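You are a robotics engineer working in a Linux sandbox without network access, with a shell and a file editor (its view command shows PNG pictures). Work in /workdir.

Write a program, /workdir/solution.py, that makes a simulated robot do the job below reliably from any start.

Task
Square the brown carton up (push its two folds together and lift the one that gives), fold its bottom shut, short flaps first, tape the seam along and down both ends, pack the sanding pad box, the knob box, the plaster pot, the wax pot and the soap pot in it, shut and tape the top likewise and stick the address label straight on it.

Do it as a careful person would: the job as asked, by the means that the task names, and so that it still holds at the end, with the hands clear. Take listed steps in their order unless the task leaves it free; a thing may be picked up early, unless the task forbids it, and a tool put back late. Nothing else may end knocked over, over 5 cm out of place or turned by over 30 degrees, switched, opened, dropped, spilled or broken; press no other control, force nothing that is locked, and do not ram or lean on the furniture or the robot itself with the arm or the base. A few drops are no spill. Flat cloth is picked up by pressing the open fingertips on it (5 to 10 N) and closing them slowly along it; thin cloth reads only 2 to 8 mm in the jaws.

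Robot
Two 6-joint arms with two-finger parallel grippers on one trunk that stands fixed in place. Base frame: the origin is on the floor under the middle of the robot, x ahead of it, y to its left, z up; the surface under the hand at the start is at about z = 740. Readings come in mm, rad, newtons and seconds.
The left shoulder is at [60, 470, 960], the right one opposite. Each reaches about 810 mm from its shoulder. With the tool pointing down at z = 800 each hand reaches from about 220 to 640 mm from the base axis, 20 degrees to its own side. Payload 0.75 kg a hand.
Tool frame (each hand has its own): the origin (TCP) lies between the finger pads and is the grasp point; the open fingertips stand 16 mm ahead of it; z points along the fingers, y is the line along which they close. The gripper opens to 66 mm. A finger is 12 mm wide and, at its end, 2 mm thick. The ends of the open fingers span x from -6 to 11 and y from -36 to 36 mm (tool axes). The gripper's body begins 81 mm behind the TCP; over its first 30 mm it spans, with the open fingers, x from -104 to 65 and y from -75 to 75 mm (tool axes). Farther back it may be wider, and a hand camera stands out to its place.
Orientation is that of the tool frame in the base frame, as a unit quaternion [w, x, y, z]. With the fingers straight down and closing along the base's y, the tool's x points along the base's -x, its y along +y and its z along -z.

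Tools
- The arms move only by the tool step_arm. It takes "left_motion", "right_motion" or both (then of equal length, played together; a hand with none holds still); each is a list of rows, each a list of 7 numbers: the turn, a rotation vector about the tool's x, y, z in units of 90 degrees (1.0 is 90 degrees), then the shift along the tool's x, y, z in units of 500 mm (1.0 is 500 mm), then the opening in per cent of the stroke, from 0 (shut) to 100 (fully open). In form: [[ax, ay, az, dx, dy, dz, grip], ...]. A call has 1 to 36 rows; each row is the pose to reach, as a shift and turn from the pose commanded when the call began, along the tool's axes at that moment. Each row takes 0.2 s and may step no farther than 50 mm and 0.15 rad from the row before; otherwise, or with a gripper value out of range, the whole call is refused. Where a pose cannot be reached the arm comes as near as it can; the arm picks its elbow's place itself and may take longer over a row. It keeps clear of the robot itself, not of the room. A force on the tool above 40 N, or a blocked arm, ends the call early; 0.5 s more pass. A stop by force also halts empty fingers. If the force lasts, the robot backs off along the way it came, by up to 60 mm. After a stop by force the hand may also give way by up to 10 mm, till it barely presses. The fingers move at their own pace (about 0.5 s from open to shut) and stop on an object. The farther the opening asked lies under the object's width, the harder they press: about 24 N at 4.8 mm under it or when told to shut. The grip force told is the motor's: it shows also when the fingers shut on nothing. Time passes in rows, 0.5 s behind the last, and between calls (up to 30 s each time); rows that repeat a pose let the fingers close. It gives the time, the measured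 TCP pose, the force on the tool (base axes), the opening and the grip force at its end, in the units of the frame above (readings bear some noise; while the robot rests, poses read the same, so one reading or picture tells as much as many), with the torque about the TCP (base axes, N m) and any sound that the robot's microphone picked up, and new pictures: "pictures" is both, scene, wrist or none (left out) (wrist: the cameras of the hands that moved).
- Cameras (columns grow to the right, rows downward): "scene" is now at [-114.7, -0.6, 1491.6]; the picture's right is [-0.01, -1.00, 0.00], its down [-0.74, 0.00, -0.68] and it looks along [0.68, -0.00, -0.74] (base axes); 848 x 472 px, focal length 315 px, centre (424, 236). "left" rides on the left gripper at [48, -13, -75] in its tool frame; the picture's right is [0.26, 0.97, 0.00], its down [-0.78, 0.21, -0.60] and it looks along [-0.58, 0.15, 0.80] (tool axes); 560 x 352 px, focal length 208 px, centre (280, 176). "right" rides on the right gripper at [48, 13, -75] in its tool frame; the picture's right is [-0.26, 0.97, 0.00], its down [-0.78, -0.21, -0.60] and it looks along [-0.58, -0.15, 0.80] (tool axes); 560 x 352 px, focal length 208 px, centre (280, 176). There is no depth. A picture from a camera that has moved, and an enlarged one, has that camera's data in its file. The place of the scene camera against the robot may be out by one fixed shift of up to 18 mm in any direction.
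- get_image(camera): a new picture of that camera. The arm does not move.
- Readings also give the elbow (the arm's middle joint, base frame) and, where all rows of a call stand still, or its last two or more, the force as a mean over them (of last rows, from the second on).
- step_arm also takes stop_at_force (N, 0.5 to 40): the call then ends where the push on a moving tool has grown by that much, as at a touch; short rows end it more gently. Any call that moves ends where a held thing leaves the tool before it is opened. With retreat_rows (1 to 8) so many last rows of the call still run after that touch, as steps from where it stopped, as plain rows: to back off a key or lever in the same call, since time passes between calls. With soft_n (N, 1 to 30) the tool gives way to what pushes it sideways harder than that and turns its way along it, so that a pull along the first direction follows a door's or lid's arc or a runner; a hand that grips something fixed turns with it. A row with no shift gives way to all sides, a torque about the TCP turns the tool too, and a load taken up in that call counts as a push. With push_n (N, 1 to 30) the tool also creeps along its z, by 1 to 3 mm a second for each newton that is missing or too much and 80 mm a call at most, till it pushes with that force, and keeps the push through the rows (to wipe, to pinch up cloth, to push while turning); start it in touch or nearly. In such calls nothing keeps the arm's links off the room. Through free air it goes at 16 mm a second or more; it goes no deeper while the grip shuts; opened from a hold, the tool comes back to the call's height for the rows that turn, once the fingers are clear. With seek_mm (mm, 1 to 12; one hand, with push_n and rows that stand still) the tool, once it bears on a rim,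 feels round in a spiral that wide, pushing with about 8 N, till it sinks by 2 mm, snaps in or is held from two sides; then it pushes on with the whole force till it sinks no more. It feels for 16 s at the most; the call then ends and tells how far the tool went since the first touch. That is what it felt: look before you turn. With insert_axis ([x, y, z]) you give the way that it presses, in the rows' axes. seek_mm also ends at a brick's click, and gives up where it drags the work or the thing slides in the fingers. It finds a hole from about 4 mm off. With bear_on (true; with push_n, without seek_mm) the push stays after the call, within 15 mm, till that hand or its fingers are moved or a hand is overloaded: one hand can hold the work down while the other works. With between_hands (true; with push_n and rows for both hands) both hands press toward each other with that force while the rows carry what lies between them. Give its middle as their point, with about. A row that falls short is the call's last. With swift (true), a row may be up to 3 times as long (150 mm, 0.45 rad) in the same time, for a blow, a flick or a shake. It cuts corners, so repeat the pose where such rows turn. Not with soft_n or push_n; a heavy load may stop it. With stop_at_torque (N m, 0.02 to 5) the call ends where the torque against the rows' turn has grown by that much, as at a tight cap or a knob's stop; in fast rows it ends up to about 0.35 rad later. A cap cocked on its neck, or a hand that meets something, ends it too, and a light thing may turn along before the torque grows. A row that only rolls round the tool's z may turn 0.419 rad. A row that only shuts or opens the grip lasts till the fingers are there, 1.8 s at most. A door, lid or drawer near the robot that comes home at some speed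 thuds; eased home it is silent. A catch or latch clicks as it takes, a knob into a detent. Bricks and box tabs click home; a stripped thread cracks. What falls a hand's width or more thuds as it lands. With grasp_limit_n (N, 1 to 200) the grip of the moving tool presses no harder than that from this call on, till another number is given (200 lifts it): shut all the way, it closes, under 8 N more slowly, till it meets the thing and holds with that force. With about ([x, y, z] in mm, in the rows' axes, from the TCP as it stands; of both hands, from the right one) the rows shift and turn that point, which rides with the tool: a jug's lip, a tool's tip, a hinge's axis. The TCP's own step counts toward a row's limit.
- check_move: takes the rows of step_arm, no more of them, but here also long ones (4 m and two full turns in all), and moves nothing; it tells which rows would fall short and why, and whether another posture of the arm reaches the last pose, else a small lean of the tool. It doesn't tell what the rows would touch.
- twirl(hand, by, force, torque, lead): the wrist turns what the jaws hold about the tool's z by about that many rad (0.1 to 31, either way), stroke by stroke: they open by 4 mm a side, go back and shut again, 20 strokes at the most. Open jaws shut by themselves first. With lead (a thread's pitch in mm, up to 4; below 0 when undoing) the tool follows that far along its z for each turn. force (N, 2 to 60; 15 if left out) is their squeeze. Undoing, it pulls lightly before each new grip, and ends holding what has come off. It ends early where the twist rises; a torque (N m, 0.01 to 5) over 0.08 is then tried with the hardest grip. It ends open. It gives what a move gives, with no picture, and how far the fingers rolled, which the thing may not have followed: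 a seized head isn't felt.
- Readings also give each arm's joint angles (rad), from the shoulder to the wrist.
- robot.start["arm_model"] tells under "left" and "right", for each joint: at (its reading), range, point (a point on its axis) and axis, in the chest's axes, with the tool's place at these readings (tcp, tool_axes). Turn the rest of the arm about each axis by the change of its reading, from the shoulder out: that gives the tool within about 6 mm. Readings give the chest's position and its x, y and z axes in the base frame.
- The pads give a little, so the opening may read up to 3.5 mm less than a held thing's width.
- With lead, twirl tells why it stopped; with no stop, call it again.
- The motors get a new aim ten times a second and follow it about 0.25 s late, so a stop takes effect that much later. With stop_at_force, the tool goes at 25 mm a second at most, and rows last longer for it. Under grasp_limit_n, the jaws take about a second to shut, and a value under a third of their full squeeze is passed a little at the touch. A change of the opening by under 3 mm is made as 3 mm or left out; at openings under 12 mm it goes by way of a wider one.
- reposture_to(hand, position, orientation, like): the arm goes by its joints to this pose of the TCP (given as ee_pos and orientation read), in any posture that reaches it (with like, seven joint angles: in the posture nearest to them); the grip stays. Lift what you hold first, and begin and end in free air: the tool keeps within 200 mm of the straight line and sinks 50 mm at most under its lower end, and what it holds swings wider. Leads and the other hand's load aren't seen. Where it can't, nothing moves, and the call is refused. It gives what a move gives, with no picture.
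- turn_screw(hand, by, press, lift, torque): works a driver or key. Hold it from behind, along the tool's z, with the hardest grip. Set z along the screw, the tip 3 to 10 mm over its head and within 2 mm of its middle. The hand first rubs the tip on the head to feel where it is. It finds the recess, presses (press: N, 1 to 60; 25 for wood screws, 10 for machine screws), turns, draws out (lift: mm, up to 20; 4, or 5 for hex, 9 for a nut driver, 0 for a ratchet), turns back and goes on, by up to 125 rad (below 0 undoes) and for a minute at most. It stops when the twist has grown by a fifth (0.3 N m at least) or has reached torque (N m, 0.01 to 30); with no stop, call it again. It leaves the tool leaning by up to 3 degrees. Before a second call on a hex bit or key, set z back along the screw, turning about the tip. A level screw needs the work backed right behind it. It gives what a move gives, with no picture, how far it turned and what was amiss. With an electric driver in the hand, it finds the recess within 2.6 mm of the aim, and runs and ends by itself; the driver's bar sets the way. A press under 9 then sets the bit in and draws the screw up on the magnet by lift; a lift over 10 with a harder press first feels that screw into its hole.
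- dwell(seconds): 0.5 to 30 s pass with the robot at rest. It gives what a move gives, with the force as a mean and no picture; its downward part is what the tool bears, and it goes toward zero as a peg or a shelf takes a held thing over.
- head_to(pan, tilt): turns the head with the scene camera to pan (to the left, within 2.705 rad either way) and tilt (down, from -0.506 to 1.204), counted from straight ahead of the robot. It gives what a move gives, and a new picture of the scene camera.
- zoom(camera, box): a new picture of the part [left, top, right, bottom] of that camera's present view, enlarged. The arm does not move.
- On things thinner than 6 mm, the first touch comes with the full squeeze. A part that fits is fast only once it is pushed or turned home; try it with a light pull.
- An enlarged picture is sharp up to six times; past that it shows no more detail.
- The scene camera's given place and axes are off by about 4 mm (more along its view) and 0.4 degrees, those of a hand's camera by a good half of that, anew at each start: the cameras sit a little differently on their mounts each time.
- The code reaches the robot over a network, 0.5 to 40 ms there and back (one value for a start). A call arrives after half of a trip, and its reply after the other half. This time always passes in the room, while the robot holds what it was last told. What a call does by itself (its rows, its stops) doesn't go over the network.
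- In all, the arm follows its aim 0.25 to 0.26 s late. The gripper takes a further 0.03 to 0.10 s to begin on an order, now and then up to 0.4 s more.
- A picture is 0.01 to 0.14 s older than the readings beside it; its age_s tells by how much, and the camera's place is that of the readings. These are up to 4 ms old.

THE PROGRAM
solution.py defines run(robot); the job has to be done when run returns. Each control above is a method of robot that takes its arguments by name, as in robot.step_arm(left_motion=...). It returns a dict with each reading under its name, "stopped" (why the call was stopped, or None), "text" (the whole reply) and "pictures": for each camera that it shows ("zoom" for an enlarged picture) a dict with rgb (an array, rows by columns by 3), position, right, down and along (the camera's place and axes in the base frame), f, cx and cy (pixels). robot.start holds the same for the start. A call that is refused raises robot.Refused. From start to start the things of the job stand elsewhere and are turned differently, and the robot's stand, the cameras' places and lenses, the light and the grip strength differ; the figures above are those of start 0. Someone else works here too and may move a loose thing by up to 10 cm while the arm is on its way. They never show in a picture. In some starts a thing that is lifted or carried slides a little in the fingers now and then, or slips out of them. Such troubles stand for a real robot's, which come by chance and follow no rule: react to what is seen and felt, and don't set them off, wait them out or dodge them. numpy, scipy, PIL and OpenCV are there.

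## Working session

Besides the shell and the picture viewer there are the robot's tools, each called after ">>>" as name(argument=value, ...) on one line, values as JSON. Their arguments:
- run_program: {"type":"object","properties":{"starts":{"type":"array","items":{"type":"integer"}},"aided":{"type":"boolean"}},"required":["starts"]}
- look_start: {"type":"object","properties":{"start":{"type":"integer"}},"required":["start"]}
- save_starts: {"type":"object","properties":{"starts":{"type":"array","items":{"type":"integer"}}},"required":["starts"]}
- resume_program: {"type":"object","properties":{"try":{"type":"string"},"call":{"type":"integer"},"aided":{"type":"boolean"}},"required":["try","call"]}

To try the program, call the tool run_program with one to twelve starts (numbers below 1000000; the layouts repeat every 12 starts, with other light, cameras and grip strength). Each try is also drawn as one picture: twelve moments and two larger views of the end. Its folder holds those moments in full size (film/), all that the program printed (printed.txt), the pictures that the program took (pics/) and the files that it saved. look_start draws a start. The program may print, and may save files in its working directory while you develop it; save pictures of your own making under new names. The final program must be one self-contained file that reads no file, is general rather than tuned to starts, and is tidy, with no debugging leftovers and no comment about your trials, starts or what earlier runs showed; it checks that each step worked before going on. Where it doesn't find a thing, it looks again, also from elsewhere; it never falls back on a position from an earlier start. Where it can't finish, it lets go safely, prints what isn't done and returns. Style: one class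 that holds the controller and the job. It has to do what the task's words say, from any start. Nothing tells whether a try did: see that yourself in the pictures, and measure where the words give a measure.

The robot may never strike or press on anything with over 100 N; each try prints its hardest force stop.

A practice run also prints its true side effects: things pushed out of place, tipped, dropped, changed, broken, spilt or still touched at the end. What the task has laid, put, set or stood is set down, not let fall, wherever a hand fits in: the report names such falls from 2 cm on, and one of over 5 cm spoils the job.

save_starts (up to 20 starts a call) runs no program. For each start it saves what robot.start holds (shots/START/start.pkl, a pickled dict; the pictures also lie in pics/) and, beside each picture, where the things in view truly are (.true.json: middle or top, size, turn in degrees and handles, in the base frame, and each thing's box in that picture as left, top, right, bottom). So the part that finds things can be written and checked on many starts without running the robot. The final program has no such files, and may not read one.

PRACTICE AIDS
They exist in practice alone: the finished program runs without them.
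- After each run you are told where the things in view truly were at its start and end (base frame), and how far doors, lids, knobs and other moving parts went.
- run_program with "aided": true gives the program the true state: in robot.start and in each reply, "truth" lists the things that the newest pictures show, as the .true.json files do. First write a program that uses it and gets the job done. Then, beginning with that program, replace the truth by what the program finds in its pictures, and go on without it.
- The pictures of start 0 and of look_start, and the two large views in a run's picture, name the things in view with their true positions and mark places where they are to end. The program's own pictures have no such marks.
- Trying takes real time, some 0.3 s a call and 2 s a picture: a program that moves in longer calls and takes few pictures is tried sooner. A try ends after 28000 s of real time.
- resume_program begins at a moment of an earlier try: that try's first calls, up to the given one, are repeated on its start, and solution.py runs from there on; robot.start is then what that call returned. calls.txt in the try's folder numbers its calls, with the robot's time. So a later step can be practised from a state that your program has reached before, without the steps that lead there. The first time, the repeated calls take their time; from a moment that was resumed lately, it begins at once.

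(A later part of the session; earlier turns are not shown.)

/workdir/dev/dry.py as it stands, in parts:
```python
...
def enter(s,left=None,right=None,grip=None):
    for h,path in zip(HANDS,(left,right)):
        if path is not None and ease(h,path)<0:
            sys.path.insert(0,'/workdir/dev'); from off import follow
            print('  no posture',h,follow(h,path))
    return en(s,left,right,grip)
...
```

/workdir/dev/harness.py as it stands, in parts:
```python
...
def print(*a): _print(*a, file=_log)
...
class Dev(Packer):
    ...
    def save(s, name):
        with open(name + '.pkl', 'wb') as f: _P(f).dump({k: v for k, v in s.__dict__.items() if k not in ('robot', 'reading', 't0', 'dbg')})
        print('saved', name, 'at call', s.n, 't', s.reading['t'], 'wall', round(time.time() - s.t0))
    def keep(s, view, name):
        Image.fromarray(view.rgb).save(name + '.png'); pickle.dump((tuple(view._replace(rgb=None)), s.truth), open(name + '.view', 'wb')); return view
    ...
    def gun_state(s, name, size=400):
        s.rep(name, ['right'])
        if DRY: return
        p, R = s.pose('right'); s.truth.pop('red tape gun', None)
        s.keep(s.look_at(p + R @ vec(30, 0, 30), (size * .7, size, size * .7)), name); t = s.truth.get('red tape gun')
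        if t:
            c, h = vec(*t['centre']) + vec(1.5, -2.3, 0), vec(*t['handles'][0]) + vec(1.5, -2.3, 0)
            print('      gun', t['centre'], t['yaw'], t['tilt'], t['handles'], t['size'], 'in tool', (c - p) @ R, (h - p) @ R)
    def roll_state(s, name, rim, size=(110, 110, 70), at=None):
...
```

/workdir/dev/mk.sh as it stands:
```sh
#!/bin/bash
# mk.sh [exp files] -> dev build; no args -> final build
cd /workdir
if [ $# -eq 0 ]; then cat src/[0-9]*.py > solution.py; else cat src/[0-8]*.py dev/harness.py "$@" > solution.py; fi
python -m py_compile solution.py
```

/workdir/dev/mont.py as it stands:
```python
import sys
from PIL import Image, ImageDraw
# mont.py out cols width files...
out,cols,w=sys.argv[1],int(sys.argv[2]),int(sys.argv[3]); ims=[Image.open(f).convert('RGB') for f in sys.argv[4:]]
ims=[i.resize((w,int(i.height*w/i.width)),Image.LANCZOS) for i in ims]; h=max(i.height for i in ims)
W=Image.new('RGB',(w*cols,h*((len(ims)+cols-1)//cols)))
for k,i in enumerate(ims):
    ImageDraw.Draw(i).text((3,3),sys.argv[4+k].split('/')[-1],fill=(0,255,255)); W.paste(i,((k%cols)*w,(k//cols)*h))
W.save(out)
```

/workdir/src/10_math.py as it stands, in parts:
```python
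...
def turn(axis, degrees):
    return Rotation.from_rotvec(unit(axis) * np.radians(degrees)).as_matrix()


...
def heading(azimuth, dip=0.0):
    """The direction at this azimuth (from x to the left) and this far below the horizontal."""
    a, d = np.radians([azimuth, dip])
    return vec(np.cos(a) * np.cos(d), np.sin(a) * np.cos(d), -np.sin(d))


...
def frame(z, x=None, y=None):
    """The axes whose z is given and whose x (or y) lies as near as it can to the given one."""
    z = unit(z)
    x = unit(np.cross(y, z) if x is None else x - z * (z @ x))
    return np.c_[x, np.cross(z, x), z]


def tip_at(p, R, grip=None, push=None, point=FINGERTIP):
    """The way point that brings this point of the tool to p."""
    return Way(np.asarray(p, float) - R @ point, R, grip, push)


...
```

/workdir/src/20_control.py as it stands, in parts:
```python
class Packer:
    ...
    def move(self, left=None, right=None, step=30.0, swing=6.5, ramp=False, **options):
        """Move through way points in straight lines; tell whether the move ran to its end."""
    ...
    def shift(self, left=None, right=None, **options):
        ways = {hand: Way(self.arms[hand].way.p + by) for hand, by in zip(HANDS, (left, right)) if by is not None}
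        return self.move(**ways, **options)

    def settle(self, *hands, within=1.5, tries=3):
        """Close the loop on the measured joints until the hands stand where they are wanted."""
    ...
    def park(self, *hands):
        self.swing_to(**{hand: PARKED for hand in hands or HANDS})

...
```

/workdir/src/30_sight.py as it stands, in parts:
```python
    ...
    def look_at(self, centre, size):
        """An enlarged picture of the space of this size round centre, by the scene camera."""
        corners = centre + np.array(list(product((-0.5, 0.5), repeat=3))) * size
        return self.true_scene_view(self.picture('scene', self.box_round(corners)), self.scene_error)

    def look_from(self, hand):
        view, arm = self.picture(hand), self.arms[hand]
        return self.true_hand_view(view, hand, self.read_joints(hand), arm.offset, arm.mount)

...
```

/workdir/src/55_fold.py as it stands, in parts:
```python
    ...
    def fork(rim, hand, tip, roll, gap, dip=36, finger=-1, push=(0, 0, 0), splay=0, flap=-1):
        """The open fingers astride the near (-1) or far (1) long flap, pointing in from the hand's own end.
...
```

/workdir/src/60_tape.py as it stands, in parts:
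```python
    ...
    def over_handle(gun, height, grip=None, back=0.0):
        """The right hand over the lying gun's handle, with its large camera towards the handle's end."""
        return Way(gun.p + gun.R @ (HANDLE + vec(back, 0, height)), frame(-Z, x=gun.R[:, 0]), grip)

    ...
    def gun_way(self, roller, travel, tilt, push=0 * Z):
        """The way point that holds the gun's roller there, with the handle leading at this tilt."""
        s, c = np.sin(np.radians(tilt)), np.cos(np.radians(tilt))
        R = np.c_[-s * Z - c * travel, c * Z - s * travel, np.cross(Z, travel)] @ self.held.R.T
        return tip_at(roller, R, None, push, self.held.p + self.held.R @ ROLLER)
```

View /workdir/tmp/m.png

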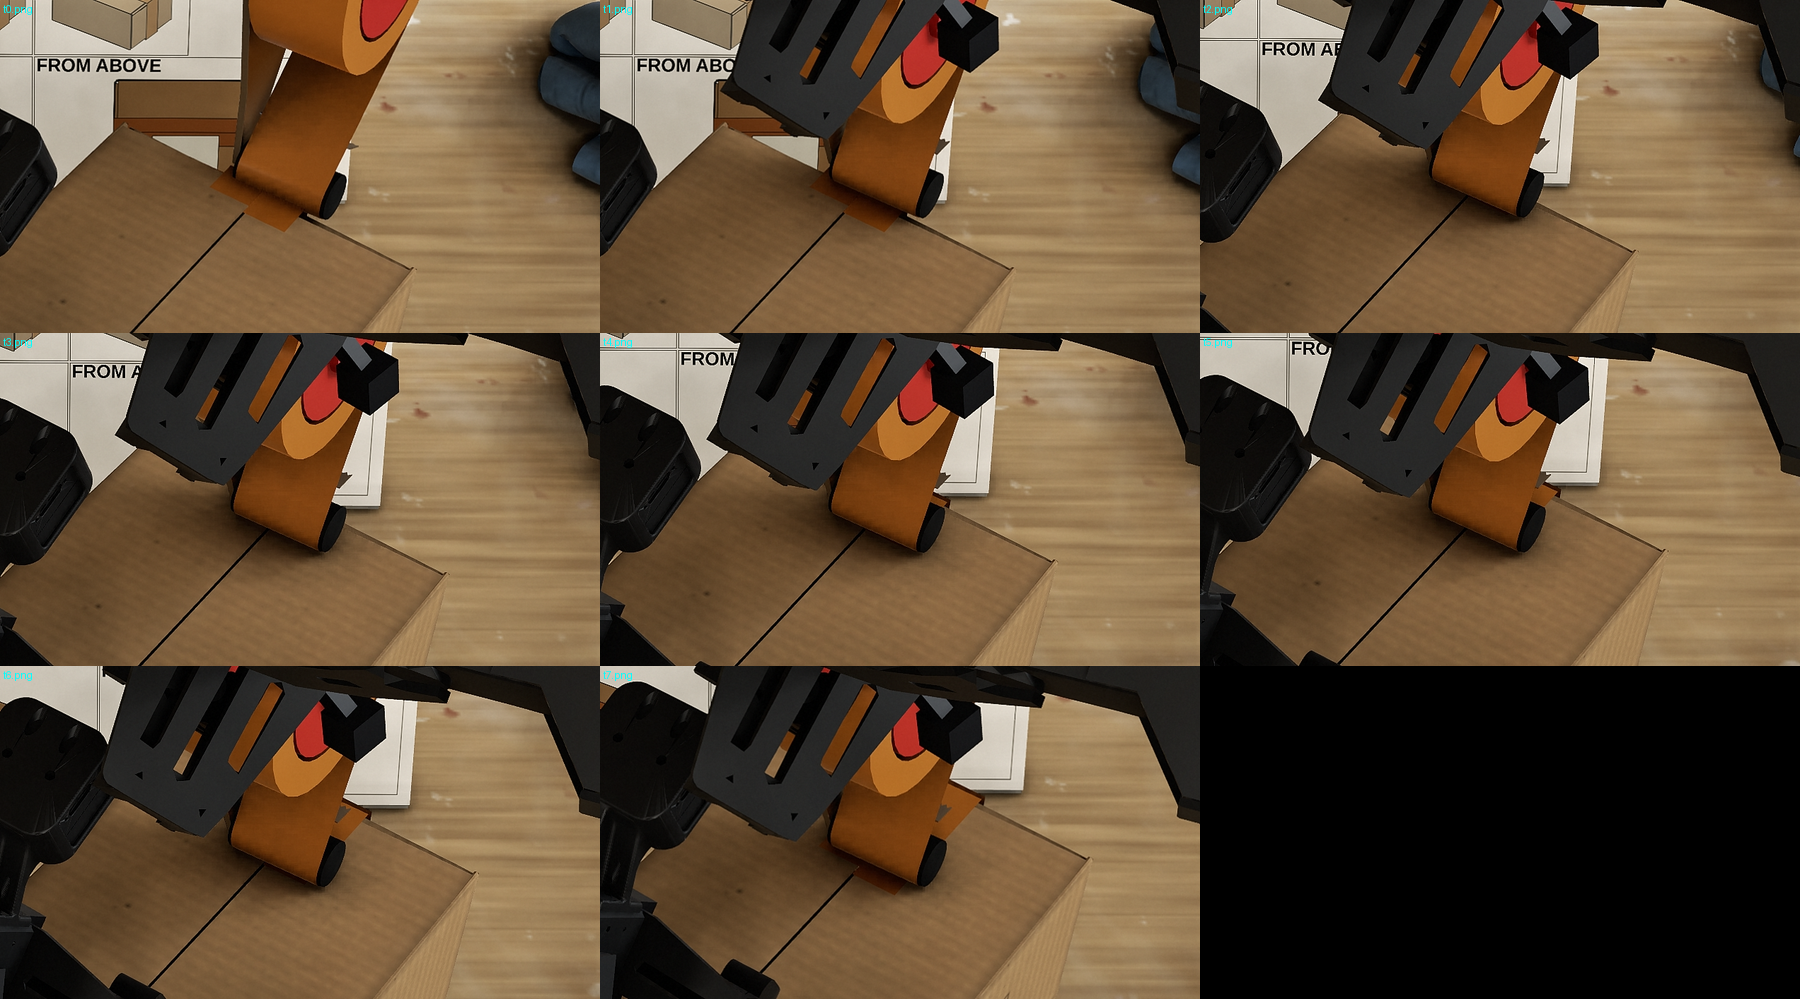

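```bash
cd /workdir
cat > dev/e1.py <<'E'
def run(robot):
    b=Dev(robot,'039_start6/half'); OBST['carton']=((390,-54),-35.6,(247,177,186),0)
    rim=Way(vec(390.5,-54.3,TABLE+188),turn(Z,-35.6)); u,w=rim.R[:,0],rim.R[:,1]
    W=lambda e,z,tilt,fu=0,fz=0: b.gun_way(rim.p+e*u+z*Z+2*w,-u,tilt,fu*u+fz*Z)
    big=dict(size=(330,330,160),at=rim.p)
    b.move(left=b.fork(rim,'left',(50,85,20),0,56,42,0),step=6); b.roll_state('t0',rim,**big)
    L=lambda e,s,z,az,f=0: tip_at(rim.p+e*u+s*w+z*Z,frame(heading(az,45),x=-Z),0.,-f*Z)
    b.move(left=[b.fork(rim,'left',(20,100,40),0,0,42,0),L(-60,90,40,-80),L(-10,66,25,-90)],step=15)
    b.move(left=L(-10,62,0,-90,9),step=6); b.roll_state('t1',rim,**big)
    b.move(right=W(-30,12,55,0,-7),step=6); b.roll_state('t2',rim,**big)
    b.move(right=W(-110,12,48,0,-7),step=6); b.roll_state('t3',rim,**big); b.save('edge')
    b.move(right=[W(-123.5,12,45,0,-5),W(-132,8.5,45,2,-3),W(-135.5,0,45,4),W(-135.5,-15,45,4)],step=4); b.roll_state('t4',rim,**big)
    b.move(right=W(-135.5,-55,45,4),step=4); b.roll_state('t5',rim,**big)
    b.move(right=W(-137,-55,60,2),swing=3); b.roll_state('t6',rim,**big)
    b.move(right=W(-143,-58,75,1),swing=3); b.roll_state('t7',rim,**big)
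    b.move(right=W(-165,-70,80),step=5); b.roll_state('t8',rim,**big); b.save('cut')
E
dev/mk.sh dev/e1.py; python dev/dry.py
```

```text
  dry[1] run:764 {'HANDS': 7.44}
  dry[2] run:766 {'HANDS': 11.26, 'left jump': -0.54}
dry ok t 24 calls 10 {'left': [41, 31, 83, 45, 46, -76], 'right': [76, 17, 78, -30, 50, 30]}
```

```bash
cd /workdir; sed -i "s/(50,85,20),0,56/(42,85,18),0,56/" dev/e1.py; dev/mk.sh dev/e1.py; python dev/dry.py
```

```text
  dry[1] run:764 {'HANDS': 13.27}
  dry[2] run:766 {'HANDS': 12.58, 'left jump': -0.54}
dry ok t 24 calls 10 {'left': [41, 31, 83, 45, 46, -76], 'right': [76, 17, 78, -30, 50, 30]}
```

>>> resume_program(try="039_start6", call=155, aided=true)

```text
start 6: the program ran to its end; ended at 258 s after 19 calls; force stops 0; side effects: parcel back bottom is still touched; parcel gun is still touched; picture: runs/040_start6/film.png
truly, at the start (base frame, mm): brown carton middle [435.0, 80.0, 742.0], turned -90.0 degrees; sanding pad box middle [567.0, 392.0, 766.0], turned 114.0 degrees; brown carton inside top [390.0, 80.0, 828.0], turned -90.0 degrees; knob box middle [665.0, 388.0, 769.0], turned 114.0 degrees; plaster pot middle [502.0, 317.0, 780.0], turned 114.0 degrees; wax pot middle [630.0, 466.0, 769.0], turned 114.0 degrees; soap pot middle [467.0, 396.0, 783.0], turned 114.0 degrees; address label middle [439.0, -445.0, 815.0], turned -90.0 degrees; brown carton back bottom flap middle [341.0, -90.0, 752.0], turned to 0.0 degrees (shut 90.0, open 0.0); brown carton back wall middle [435.0, -90.0, 752.0], turned to 178.0 degrees (shut 90.0, open 0.0); brown carton front bottom flap middle [341.0, 80.0, 742.0], turned to 0.0 degrees (shut 90.0, open 0.0); brown carton left bottom flap middle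 [345.0, 115.0, 749.0], turned to 0.0 degrees (shut 90.0, open 0.0); brown carton back top flap middle [529.0, -90.0, 752.0], turned to 0.0 degrees (shut 90.0, open 0.0); brown carton left wall middle [435.0, 115.0, 749.0], turned to 2.0 degrees (shut 90.0, open 0.0); brown carton front top flap middle [529.0, 80.0, 742.0], turned to 0.0 degrees (shut 90.0, open 0.0); brown carton left top flap middle [525.0, 115.0, 749.0], turned to 0.0 degrees (shut 90.0, open 0.0)
truly, at the end (base frame, mm): brown carton middle [333.0, -124.0, 876.0], turned -36.0 degrees; sanding pad box middle [567.0, 392.0, 766.0], turned 114.0 degrees; brown carton inside top [384.0, -54.0, 921.0], turned -36.0 degrees; knob box middle [665.0, 388.0, 769.0], turned 114.0 degrees; plaster pot middle [502.0, 317.0, 780.0], turned 114.0 degrees; wax pot middle [630.0, 466.0, 769.0], turned 114.0 degrees; soap pot middle [467.0, 396.0, 783.0], turned 114.0 degrees; address label middle [439.0, -445.0, 815.0], turned -90.0 degrees; brown carton back bottom flap middle [415.0, -23.0, 927.0], turned to 90.3 degrees (shut 90.0, open 0.0); brown carton back wall middle [440.0, 12.0, 876.0], turned to 92.3 degrees (shut 90.0, open 0.0); red tape gun middle [307.0, 20.0, 1088.0], turned -35.0 degrees; brown carton left bottom flap middle [322.0, -11.0, 923.0], turned to 90.0 degrees (shut 90.0, open 0.0); brown carton front bottom flap middle [359.0, -89.0, 927.0], turned to 90.0 degrees (shut 90.0, open 0.0); brown carton left wall middle [288.0, 16.0, 876.0], turned to 87.7 degrees (shut 90.0, open 0.0); brown carton back top flap middle [442.0, 14.0, 783.0], turned to -2.4 degrees (shut 90.0, open 0.0); brown carton right wall middle [486.0, -127.0, 876.0], turned to 87.7 degrees (shut 90.0, open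 0.0)
truly, parts that move: brown carton back bottom flap turns from 90 (shut) to 0 (open) degrees: 0 at the start, 0 to 90.3 on the way, 90.3 at the end; brown carton back wall turns from 90 (shut) to 0 (open) degrees: 178 at the start, 92.3 to 178 on the way, 92.3 at the end; brown carton front bottom flap turns from 90 (shut) to 0 (open) degrees: 0 at the start, 0 to 90 on the way, 90 at the end; brown carton left bottom flap turns from 90 (shut) to 0 (open) degrees: 0 at the start, 0 to 90 on the way, 90 at the end; brown carton back top flap turns from 90 (shut) to 0 (open) degrees: 0 at the start, -2.4 to 0 on the way, -2.4 at the end; brown carton left wall turns from 90 (shut) to 0 (open) degrees: 2 at the start, 2 to 87.7 on the way, 87.7 at the end; brown carton front top flap turns from 90 (shut) to 0 (open) degrees: 0 at the start, 0 to 0 on the way, 0 at the end; brown carton left top flap turns from 90 (shut) to 0 (open) degrees: 0 at the start, 0 to 0 on the way, -0 at the end
```

```bash
cd /workdir; r=$(ls -d runs/* | tail -1); echo $r; cat $r/log.txt; rm -f tmp/m.png; python dev/mont.py tmp/m.png 3 600 $(ls $r/t*.png | sort -V)
```

```text
runs/040_start6
[157] t0 roller [52.3 -4.4 11.1] F[ 2. -6. -2.] w21.8 low 923.0 tilt 89 in tool [ 46.3 -16.7  30.1] [-16.5   2.9 -38.6] C[335.0, -120.0, 876.0] -36.0 90 90.0 90.3
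[160] t1 roller [51.3 -3.3 11. ] F[ 1. -5. -4.] w21.8 low 923.0 tilt 89 in tool [ 47.  -16.5  29.2] [-15.9   3.4 -39.2] C[335.0, -122.0, 876.0] -36.0 90 90.0 90.2
   [161] !! heard: rip, rip
[162] t2 roller [-29.5  -1.6  10.9] F[ 4. -7. -1.] w21.8 low 923.0 tilt 89 in tool [ 47.1 -17.1  28.8] [-15.7   2.9 -39.7] C[334.0, -123.0, 876.0] -36.0 90 90.0 90.2
   [163] !! heard: rip, rip
[164] t3 roller [-109.8   -0.5   10.7] F[ 6. -8. -1.] w21.8 low 923.0 tilt 89 in tool [ 47.9 -16.9  28.8] [-14.9   3.7 -40.4] C[334.0, -123.0, 876.0] -36.0 90 90.0 90.2
saved edge at call 164 t 246.5 wall 46
[166] t4 roller [-99.2  11.8  12.6] F[-9.  9.  2.] w21.8 low 924.0 tilt 91 in tool [ 48.1 -16.6  28.1] [-15.1   2.  -40.5] C[334.0, -123.0, 876.0] -36.0 90 90.0 90.2
   [167] !! heard: rip, rip
[168] t5 roller [-94.1  22.5  -5.8] F[-2.  1.  9.] w23.4 low 923.0 tilt 88 in tool [ 46.4 -22.4  23.7] [-18.4   7.4 -39.9] C[334.0, -123.0, 876.0] -36.0 90 90.0 90.2
[170] t6 roller [-96.   26.2  -2.4] F[-4.  4. 12.] w23.7 low 923.0 tilt 88 in tool [ 45.6 -23.2  24.2] [-19.    8.5 -38.1] C[334.0, -123.0, 876.0] -36.0 90 90.0 90.2
[172] t7 roller [-102.7   31.7    2.9] F[-0.  3. 18.] w24.3 low 923.0 tilt 87 in tool [ 45.4 -25.6  23.6] [-19.5   8.4 -36.7] C[334.0, -123.0, 876.0] -36.0 90 90.0 90.3
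[174] t8 roller [-129.7   37.    -0.6] F[-0.  6. 24.] w27.5 low 922.0 tilt 83 in tool [ 42.6 -30.2  20.9] [-21.4  10.3 -36.4] C[333.0, -124.0, 876.0] -36.0 90 90.0 90.3
saved cut at call 174 t 258.1 wall 78
```

View /workdir/tmp/m.png

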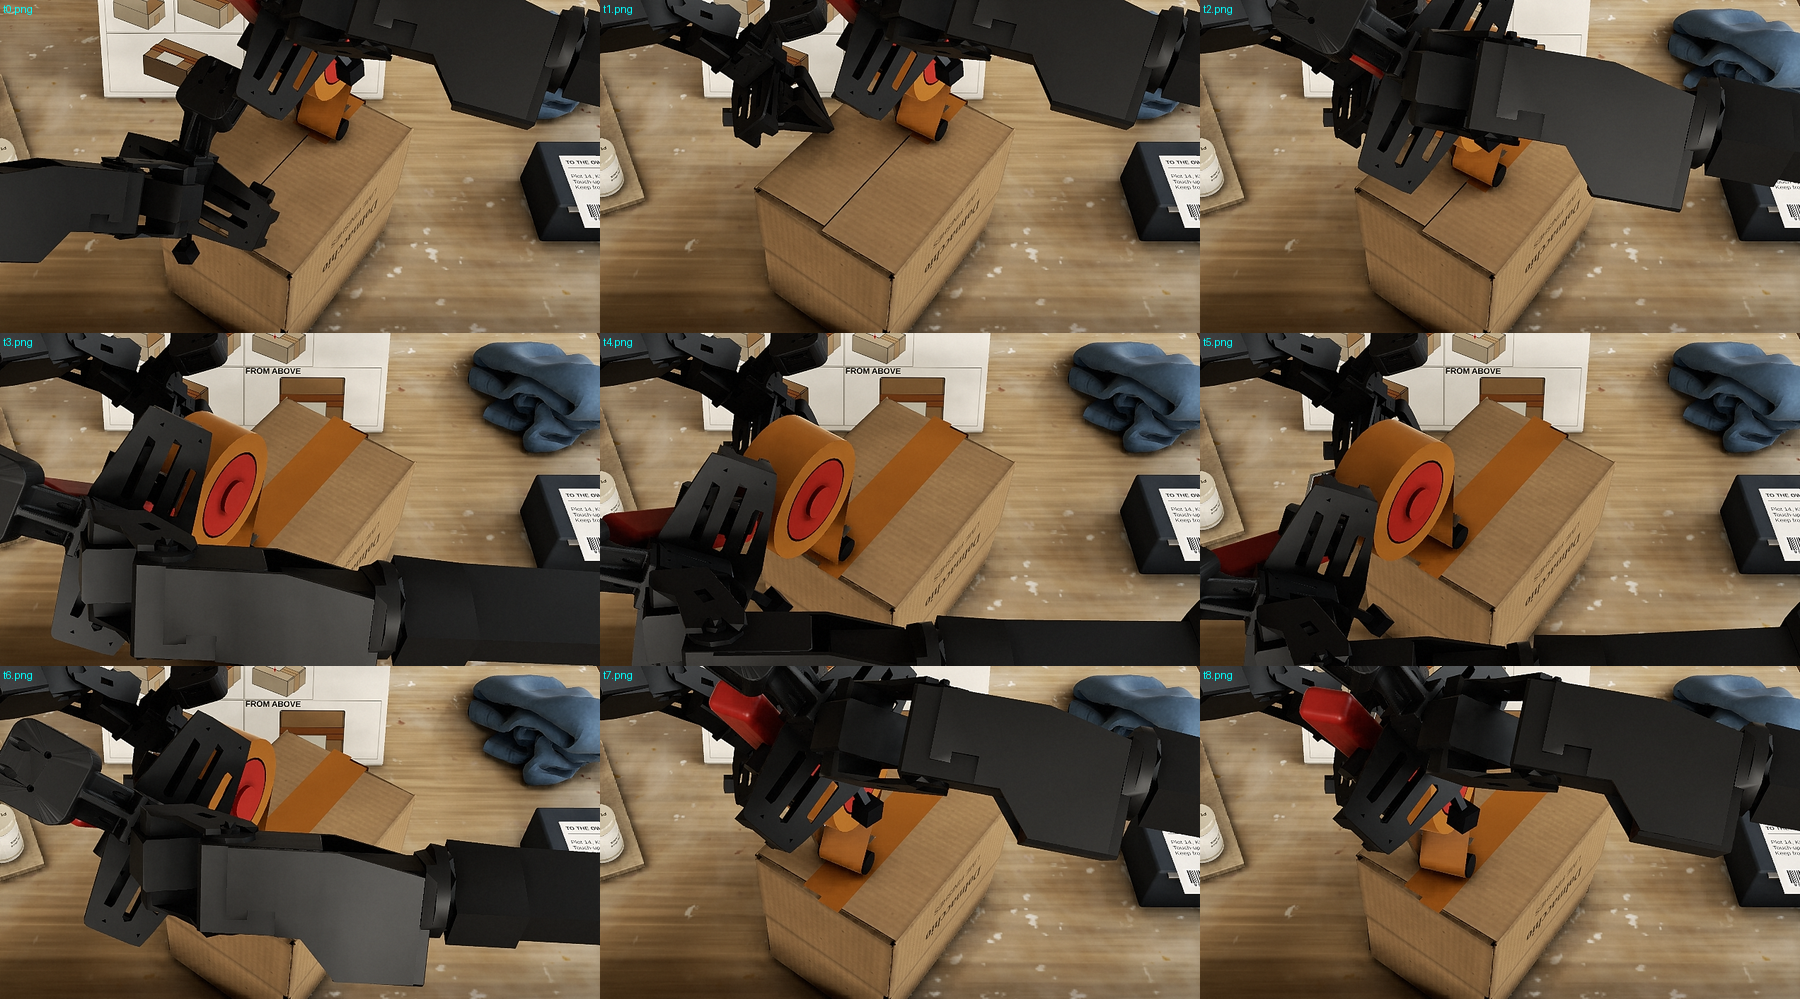

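```bash
cd /workdir; cat > dev/e1.py <<'E'
def run(robot):
    b=Dev(robot,'039_start6/half'); OBST['carton']=((390,-54),-35.6,(247,177,186),0)
    rim=Way(vec(390.5,-54.3,TABLE+188),turn(Z,-35.6)); u,w=rim.R[:,0],rim.R[:,1]
    W=lambda e,z,tilt,fu=0,fz=0: b.gun_way(rim.p+e*u+z*Z+0*w,-u,tilt,fu*u+fz*Z)
    big=dict(size=(330,330,160),at=rim.p); end=dict(size=(160,160,160),at=rim.p-125*u-20*Z)
    L=lambda e,s,z,az,f=0: tip_at(rim.p+e*u+s*w+z*Z,frame(heading(az,45),x=-Z),0.,-f*Z)
    b.move(left=[b.fork(rim,'left',(42,85,18),0,56,42,0),b.fork(rim,'left',(20,100,40),0,0,42,0),L(-60,90,40,-80),L(-10,66,25,-90)],step=15)
    b.move(left=L(-10,62,0,-90,9),step=6)
    b.move(right=[W(-30,12,55,0,-7),W(-110,12,48,0,-7)],step=8); b.roll_state('t3',rim,**end)
    b.move(right=[W(-123.5,12,45,0,-6),W(-134,8.5,45,0,-4),W(-138,0,45,0,-2),W(-137,-10,45,0,-1)],step=4); b.roll_state('t4',rim,**end)
    b.move(right=W(-135.5,-12,45,2.5)); b.move(right=W(-135.5,-55,45,2.5),step=4); b.roll_state('t5',rim,**end); b.save('wall')
    b.move(right=W(-137,-55,60,1.5),swing=3); b.roll_state('t6',rim,**end)
    b.move(right=W(-143,-58,75,1),swing=3); b.roll_state('t7',rim,**end)
    b.move(right=W(-165,-70,80),step=5); b.roll_state('t8',rim,**end)
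    b.move(right=W(-195,-70,80),step=5); b.roll_state('t9',rim,**end)
    b.move(right=W(-215,-30,80),step=5); b.roll_state('t10',rim,**end); b.save('cut')
E
dev/mk.sh dev/e1.py; python dev/dry.py
```

```text
  dry[1] run:765 {'HANDS': 12.58, 'left jump': -0.54}
dry ok t 26 calls 11 {'left': [41, 31, 83, 45, 46, -76], 'right': [82, 21, 64, -30, 61, 30]}
```

>>> resume_program(try="039_start6", call=155, aided=true)

```text
start 6: the program ran to its end; ended at 260 s after 19 calls; force stops 0; side effects: parcel back bottom is still touched; parcel gun is still touched; picture: runs/041_start6/film.png
truly, at the start (base frame, mm): brown carton middle [435.0, 80.0, 742.0], turned -90.0 degrees; sanding pad box middle [567.0, 392.0, 766.0], turned 114.0 degrees; brown carton inside top [390.0, 80.0, 828.0], turned -90.0 degrees; knob box middle [665.0, 388.0, 769.0], turned 114.0 degrees; plaster pot middle [502.0, 317.0, 780.0], turned 114.0 degrees; wax pot middle [630.0, 466.0, 769.0], turned 114.0 degrees; soap pot middle [467.0, 396.0, 783.0], turned 114.0 degrees; address label middle [439.0, -445.0, 815.0], turned -90.0 degrees; brown carton back bottom flap middle [341.0, -90.0, 752.0], turned to 0.0 degrees (shut 90.0, open 0.0); brown carton back wall middle [435.0, -90.0, 752.0], turned to 178.0 degrees (shut 90.0, open 0.0); brown carton front bottom flap middle [341.0, 80.0, 742.0], turned to 0.0 degrees (shut 90.0, open 0.0); brown carton left bottom flap middle [345.0, 115.0, 749.0], turned to 0.0 degrees (shut 90.0, open 0.0); brown carton back top flap middle [529.0, -90.0, 752.0], turned to 0.0 degrees (shut 90.0, open 0.0); brown carton left wall middle [435.0, 115.0, 749.0], turned to 2.0 degrees (shut 90.0, open 0.0); brown carton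 front top flap middle [529.0, 80.0, 742.0], turned to 0.0 degrees (shut 90.0, open 0.0); brown carton left top flap middle [525.0, 115.0, 749.0], turned to 0.0 degrees (shut 90.0, open 0.0)
truly, at the end (base frame, mm): brown carton middle [335.0, -124.0, 876.0], turned -36.0 degrees; sanding pad box middle [567.0, 392.0, 766.0], turned 114.0 degrees; brown carton inside top [386.0, -53.0, 921.0], turned -36.0 degrees; knob box middle [665.0, 388.0, 769.0], turned 114.0 degrees; plaster pot middle [502.0, 317.0, 780.0], turned 114.0 degrees; wax pot middle [630.0, 466.0, 769.0], turned 114.0 degrees; soap pot middle [467.0, 396.0, 783.0], turned 114.0 degrees; brown carton back bottom flap middle [416.0, -22.0, 927.0], turned to 90.1 degrees (shut 90.0, open 0.0); brown carton back wall middle [442.0, 13.0, 876.0], turned to 92.3 degrees (shut 90.0, open 0.0); red tape gun middle [227.0, 57.0, 1048.0], turned -44.0 degrees; brown carton left bottom flap middle [324.0, -11.0, 923.0], turned to 89.8 degrees (shut 90.0, open 0.0); brown carton front bottom flap middle [360.0, -89.0, 927.0], turned to 90.0 degrees (shut 90.0, open 0.0); brown carton left wall middle [289.0, 16.0, 876.0], turned to 87.7 degrees (shut 90.0, open 0.0); brown carton right wall middle [488.0, -126.0, 876.0], turned to 87.7 degrees (shut 90.0, open 0.0); brown carton left top flap middle [289.0, 16.0, 786.0], turned to -0.0 degrees (shut 90.0, open 0.0); brown carton front top flap middle [336.0, -122.0, 783.0], turned to 2.6 degrees (shut 90.0, open 0.0)
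truly, parts that move: brown carton back bottom flap turns from 90 (shut) to 0 (open) degrees: 0 at the start, 0 to 90.3 on the way, 90.1 at the end; brown carton back wall turns from 90 (shut) to 0 (open) degrees: 178 at the start, 92.3 to 178 on the way, 92.3 at the end; brown carton front bottom flap turns from 90 (shut) to 0 (open) degrees: 0 at the start, 0 to 90 on the way, 90 at the end; brown carton left bottom flap turns from 90 (shut) to 0 (open) degrees: 0 at the start, 0 to 90 on the way, 89.8 at the end; brown carton back top flap turns from 90 (shut) to 0 (open) degrees: 0 at the start, -1.3 to 0 on the way, -1.2 at the end; brown carton left wall turns from 90 (shut) to 0 (open) degrees: 2 at the start, 2 to 87.7 on the way, 87.7 at the end; brown carton front top flap turns from 90 (shut) to 0 (open) degrees: 0 at the start, 0 to 2.6 on the way, 2.6 at the end; brown carton left top flap turns from 90 (shut) to 0 (open) degrees: 0 at the start, 0 to 0 on the way, -0 at the end
```

```bash
cd /workdir; r=$(ls -d runs/* | tail -1); echo $r; cat $r/log.txt; rm -f tmp/m.png; python dev/mont.py tmp/m.png 4 450 $(ls $r/t*.png | sort -V)
```

```text
runs/041_start6
   [158] !! heard: rip, rip, rip, rip
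[159] t3 roller [-110.8   -3.5   10.2] F[ 6. -9. -2.] w21.8 low 923.0 tilt 89 in tool [ 47.7 -17.2  28.6] [-15.    3.1 -39.8] C[334.0, -123.0, 876.0] -36.0 90 90.0 90.2
[161] t4 roller [-135.7    2.6   -6.2] F[-9.  8. -1.] w21.8 low 904.0 tilt 90 in tool [ 48.7 -15.7  29.1] [-14.2   1.4 -40.4] C[334.0, -123.0, 876.0] -36.0 90 90.0 90.2
[164] t5 roller [-126.8    8.   -41.2] F[-5.  1. -1.] w21.8 low 864.0 tilt 91 in tool [ 50.2 -13.6  27.2] [-16.8   0.4 -39.1] C[335.0, -124.0, 876.0] -36.0 90 90.0 90.2
saved wall at call 164 t 250.1 wall 50
   [165] !! heard: snap
[166] t6 roller [-130.1    6.8  -47.3] F[-9.  9. -3.] w22.1 low 860.0 tilt 90 in tool [ 50.8 -12.9  27.4] [-16.4   0.4 -38.5] C[335.0, -124.0, 876.0] -36.0 90 90.0 90.2
[168] t7 roller [-145.5    6.9  -44.7] F[-8.  8.  2.] w22.1 low 867.0 tilt 89 in tool [ 51.  -12.9  27.8] [-16.1   0.3 -37.5] C[335.0, -124.0, 876.0] -36.0 90 90.0 90.2
[170] t8 roller [-172.8    3.4  -58.1] F[-6.  7.  3.] w22.1 low 855.0 tilt 89 in tool [ 51.9 -12.8  27.7] [-16.1   0.1 -37.4] C[335.0, -124.0, 876.0] -36.0 90 90.0 90.1
[172] t9 roller [-190.6   -0.3  -67.2] F[ 5. -7. -6.] w21.8 low 845.0 tilt 88 in tool [ 51.1 -13.6  28.8] [-15.6   1.  -38.3] C[335.0, -124.0, 876.0] -36.0 90 90.0 90.1
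[174] t10 roller [-213.1    0.8  -26.6] F[ 5. -7. -7.] w21.8 low 886.0 tilt 89 in tool [ 51.1 -13.2  28.3] [-14.7   0.1 -37.9] C[335.0, -124.0, 876.0] -36.0 90 90.0 90.1
saved cut at call 174 t 259.8 wall 79
```

View /workdir/tmp/m.png

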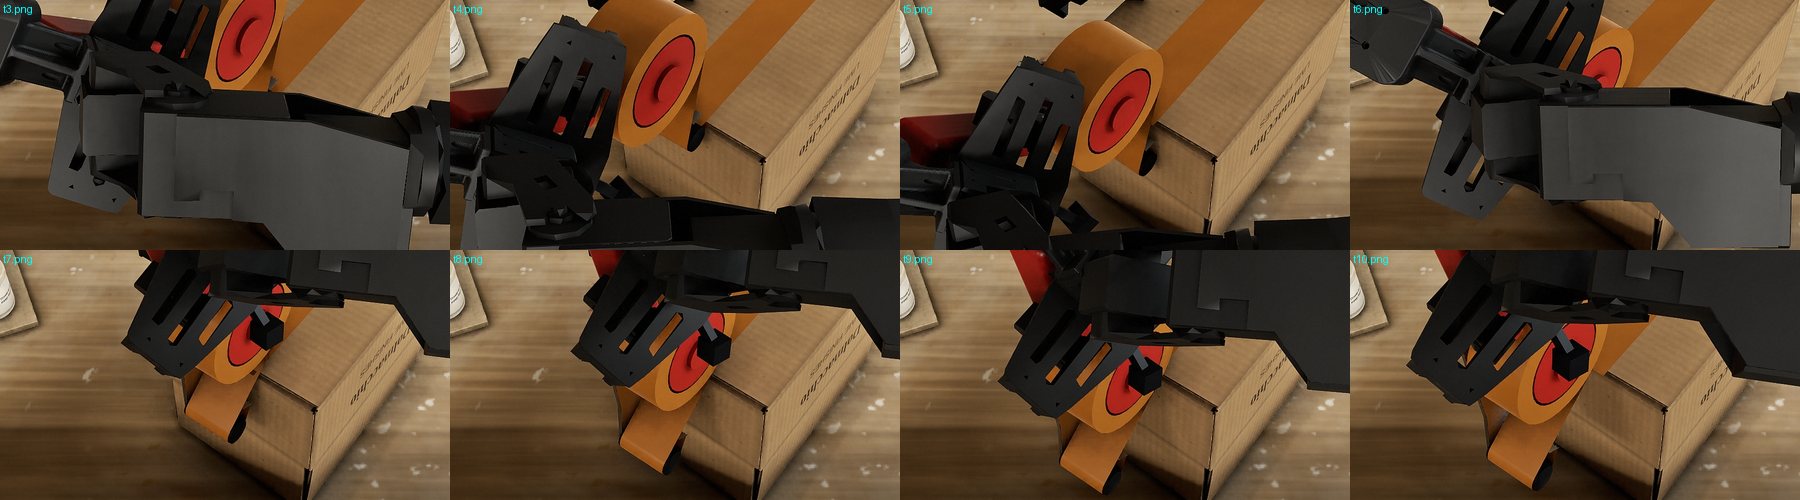

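```bash
cd /workdir; ls runs/041_start6/film; python - <<'E'
from PIL import Image
im=Image.open('runs/041_start6/film.png'); print(im.size)
W=Image.new('RGB',(1696,944))
for i,k in enumerate((4,5,9,10)): W.paste(Image.open(f'runs/041_start6/t{k}.png'),((i%2)*848,(i//2)*472))
W.save('tmp/m.png')
E
```

```text
00_232s.png
01_232s.png
02_246s.png
03_246s.png
04_246s.png
05_246s.png
06_260s.png
07_260s.png
08_260s.png
09_260s.png
10_260s.png
11_260s.png
(1280, 1000)
```

View /workdir/runs/041_start6/film.png

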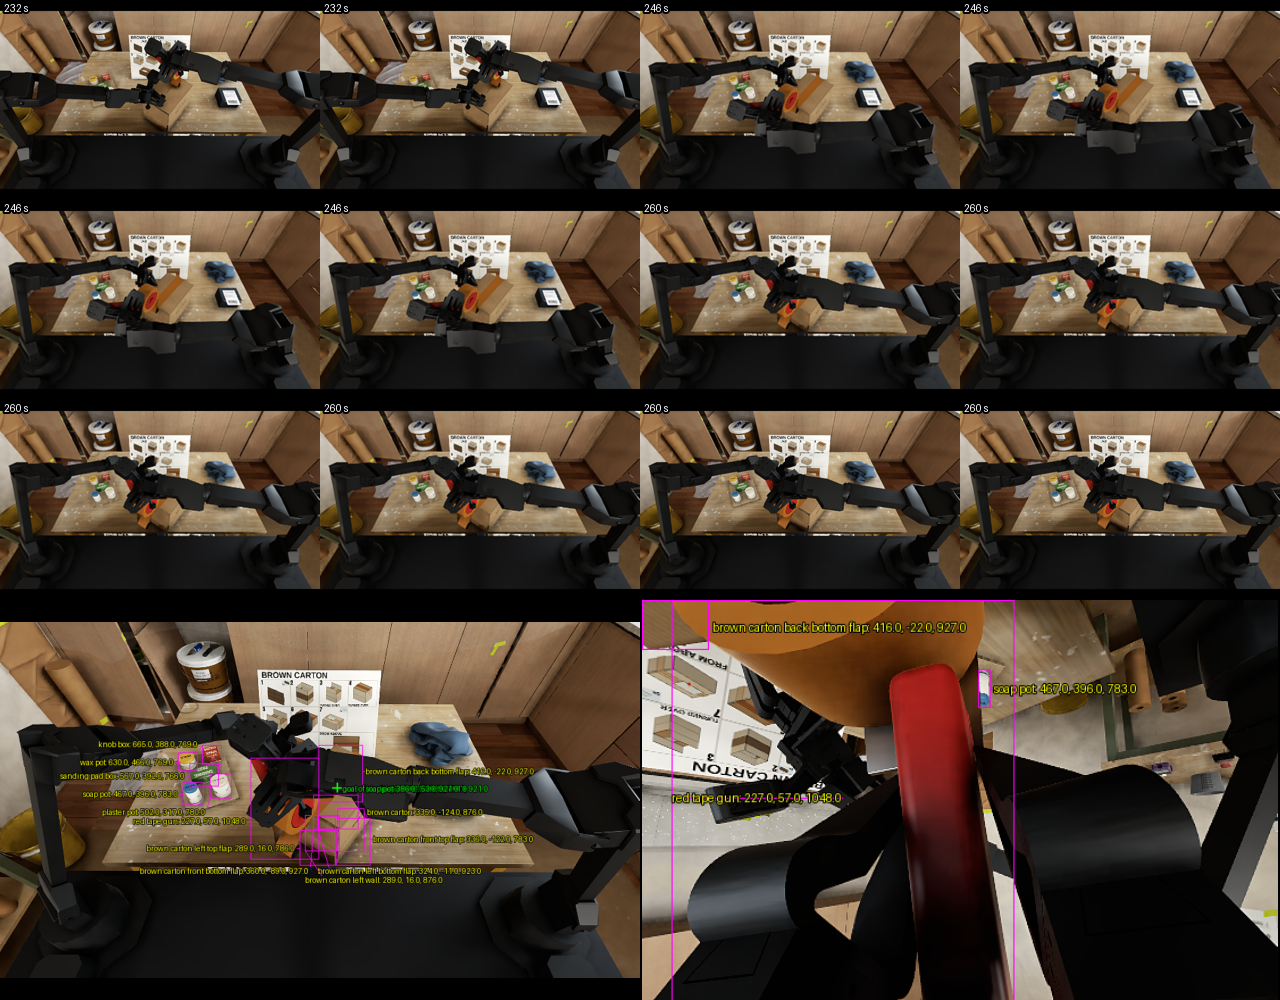

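```bash
cd /workdir
cat >> src/60_tape.py <<'E'

    def put_gun_back(self, gun):
        """Set the gun's head on the table and lower the handle until the gun lies where it lay."""
        arm = self.arms['right']
        path = [self.over_handle(gun, height, back=back) for back, height in ((80, 260), (80, 165), (80, 135))]
        self.enter(right=path)
        self.move(right=path[1], step=20)
        self.settle('right', within=3)
        self.move(right=path[2], step=8)
        arm.weight, arm.contact, self.held = 0.0, np.zeros(3), None
        self.move(right=[self.over_handle(gun, height, back=back) for back, height in ((41, 92), (14, 46), (2, 8))], step=10)
        self.settle('right', within=3)
        self.gun_state('p0')
        self.move(right=self.over_handle(gun, -4), step=4)
        self.gun_state('p1')
        self.move(right=Way(grip=70.0))
        self.gun_state('p2')
        self.move(right=self.over_handle(gun, 150), step=20)
E
cat > dev/e1.py <<'E'
def run(robot):
    b=Dev(robot,'041_start6/cut'); OBST['carton']=((390,-54),-35.6,(247,177,186),0)
    rim=Way(vec(390.5,-57.3,TABLE+188),turn(Z,-35.6)); u,w=rim.R[:,0],rim.R[:,1]
    W=lambda e,z,tilt,fu=0,fz=0: b.gun_way(rim.p+e*u+z*Z+0*w,-u,tilt,fu*u+fz*Z)
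    b.move(left=Way(b.arms['left'].way.p+40*Z+30*w,push=0*Z),right=W(-200,50,85))
    b.shift(left=vec(-20,150,60)); b.park('left')
    b.move(right=W(150,50,85))
    gun=Way(vec(455.5,-302.3,769),turn(Z,0.9))
    b.put_gun_back(gun); b.park('right')
    if not DRY: b.keep(b.look_at(rim.p-60*u-40*Z,(260,260,160)),'p3'); b.gun_state('p4')
    b.save('back')
    R=frame(heading(95,50),x=-Z); b.enter(right=[Way(rim.p+200*u-50*w+0*Z,R)],grip=100.)
    if not DRY: b.keep(b.look_from('right'),'p5')
E
dev/mk.sh dev/e1.py; python dev/dry.py
```

```text
dry ok t 37 calls 13 {'left': [-30, -35, 130, 0, 85, 0], 'right': [15, 32, 78, 43, 69, -96]}
```

>>> resume_program(try="041_start6", call=174, aided=true)

```text
start 6: the program ran to its end; ended at 299 s after 20 calls; force stops 0; side effects: none; picture: runs/042_start6/film.png
truly, at the start (base frame, mm): brown carton middle [435.0, 80.0, 742.0], turned -90.0 degrees; sanding pad box middle [567.0, 392.0, 766.0], turned 114.0 degrees; brown carton inside top [390.0, 80.0, 828.0], turned -90.0 degrees; knob box middle [665.0, 388.0, 769.0], turned 114.0 degrees; plaster pot middle [502.0, 317.0, 780.0], turned 114.0 degrees; wax pot middle [630.0, 466.0, 769.0], turned 114.0 degrees; soap pot middle [467.0, 396.0, 783.0], turned 114.0 degrees; address label middle [439.0, -445.0, 815.0], turned -90.0 degrees; brown carton back bottom flap middle [341.0, -90.0, 752.0], turned to 0.0 degrees (shut 90.0, open 0.0); brown carton back wall middle [435.0, -90.0, 752.0], turned to 178.0 degrees (shut 90.0, open 0.0); brown carton front bottom flap middle [341.0, 80.0, 742.0], turned to 0.0 degrees (shut 90.0, open 0.0); brown carton left bottom flap middle [345.0, 115.0, 749.0], turned to 0.0 degrees (shut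 90.0, open 0.0); brown carton back top flap middle [529.0, -90.0, 752.0], turned to 0.0 degrees (shut 90.0, open 0.0); brown carton left wall middle [435.0, 115.0, 749.0], turned to 2.0 degrees (shut 90.0, open 0.0); brown carton front top flap middle [529.0, 80.0, 742.0], turned to 0.0 degrees (shut 90.0, open 0.0); brown carton left top flap middle [525.0, 115.0, 749.0], turned to 0.0 degrees (shut 90.0, open 0.0)
truly, at the end (base frame, mm): brown carton middle [337.0, -119.0, 876.0], turned -35.0 degrees; sanding pad box middle [567.0, 392.0, 766.0], turned 114.0 degrees; brown carton inside top [387.0, -48.0, 921.0], turned -35.0 degrees; knob box middle [665.0, 388.0, 769.0], turned 114.0 degrees; plaster pot middle [502.0, 317.0, 780.0], turned 114.0 degrees; wax pot middle [630.0, 466.0, 769.0], turned 114.0 degrees; soap pot middle [467.0, 396.0, 783.0], turned 114.0 degrees; address label middle [439.0, -445.0, 815.0], turned -90.0 degrees; brown carton right wall middle [489.0, -119.0, 876.0], turned to 87.7 degrees (shut 90.0, open 0.0); brown carton right bottom flap middle [455.0, -93.0, 923.0], turned to 89.8 degrees (shut 90.0, open 0.0); brown carton right top flap middle [489.0, -119.0, 787.0], turned to -0.0 degrees (shut 90.0, open 0.0); red tape gun middle [459.0, -298.0, 769.0], turned 0.0 degrees; brown carton front bottom flap middle [362.0, -83.0, 927.0], turned to 90.0 degrees (shut 90.0, open 0.0); brown carton back bottom flap middle [417.0, -16.0, 927.0], turned to 90.1 degrees (shut 90.0, open 0.0); brown carton back wall middle [442.0, 20.0, 876.0], turned to 92.3 degrees (shut 90.0, open 0.0); brown carton front top flap middle [338.0, -118.0, 783.0], turned to 1.2 degrees (shut 90.0, open 0.0)
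truly, parts that move: brown carton back bottom flap turns from 90 (shut) to 0 (open) degrees: 0 at the start, 0 to 90.3 on the way, 90.1 at the end; brown carton back wall turns from 90 (shut) to 0 (open) degrees: 178 at the start, 92.3 to 178 on the way, 92.3 at the end; brown carton front bottom flap turns from 90 (shut) to 0 (open) degrees: 0 at the start, 0 to 90 on the way, 90 at the end; brown carton left bottom flap turns from 90 (shut) to 0 (open) degrees: 0 at the start, 0 to 90 on the way, 89.8 at the end; brown carton back top flap turns from 90 (shut) to 0 (open) degrees: 0 at the start, 0 to 0 on the way, 0 at the end; brown carton left wall turns from 90 (shut) to 0 (open) degrees: 2 at the start, 2 to 87.7 on the way, 87.7 at the end; brown carton front top flap turns from 90 (shut) to 0 (open) degrees: 0 at the start, 0 to 2 on the way, 1.2 at the end; brown carton left top flap turns from 90 (shut) to 0 (open) degrees: 0 at the start, 0 to 0 on the way, -0 at the end
```

```bash
cd /workdir; r=$(ls -d runs/* | tail -1); echo $r; cat $r/log.txt; rm -f tmp/m.png; python dev/mont.py tmp/m.png 2 800 $r/p0.png $r/p2.png $r/p3.png $r/p5.png
```

```text
runs/042_start6
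[183] p0 | r tip[ 412.5 -320.7 760.5] e[ 0.7 0.8 -0.5] 0.5d F[2. 0. 0.] w21.8
      gun [461.0, -299.0, 779.0] 1.0 5 [[369.0, -318.0, 788.0]] [307.0, 125.0, 58.0] in tool [ 52.1 -19.1  -2.4] [-40.   -0.7 -11.5]
[185] p1 | r tip[ 411.2 -320.3 749.8] e[1.4 1.2 0.8] 0.6d F[ 2. -1. 2.] w21.8
      gun [459.0, -299.0, 771.0] 1.0 2 [[366.0, -318.0, 774.0]] [307.0, 125.0, 58.0] in tool [ 51.4 -18.7  -5.2] [-41.7  -0.3  -8.2]
[187] p2 | r tip[ 410.1 -319.7 748.7] e[ 0.2 1.7 -0.3] 0.8d F[ 2. -0. 2.] w46.7
      gun [459.0, -298.0, 769.0] 0.0 0 [[366.0, -315.0, 769.0]] [307.0, 125.0, 58.0] in tool [ 52.6 -19.3  -4. ] [-40.5  -2.8  -4.5]
[191] p4 | r tip[ 212. -557.5 999.8] e[ 1.5 -0.9 1.7] 1.2d F[ 2. -1. 1.] w46.7
saved back at call 192 t 294.1 wall 58
```

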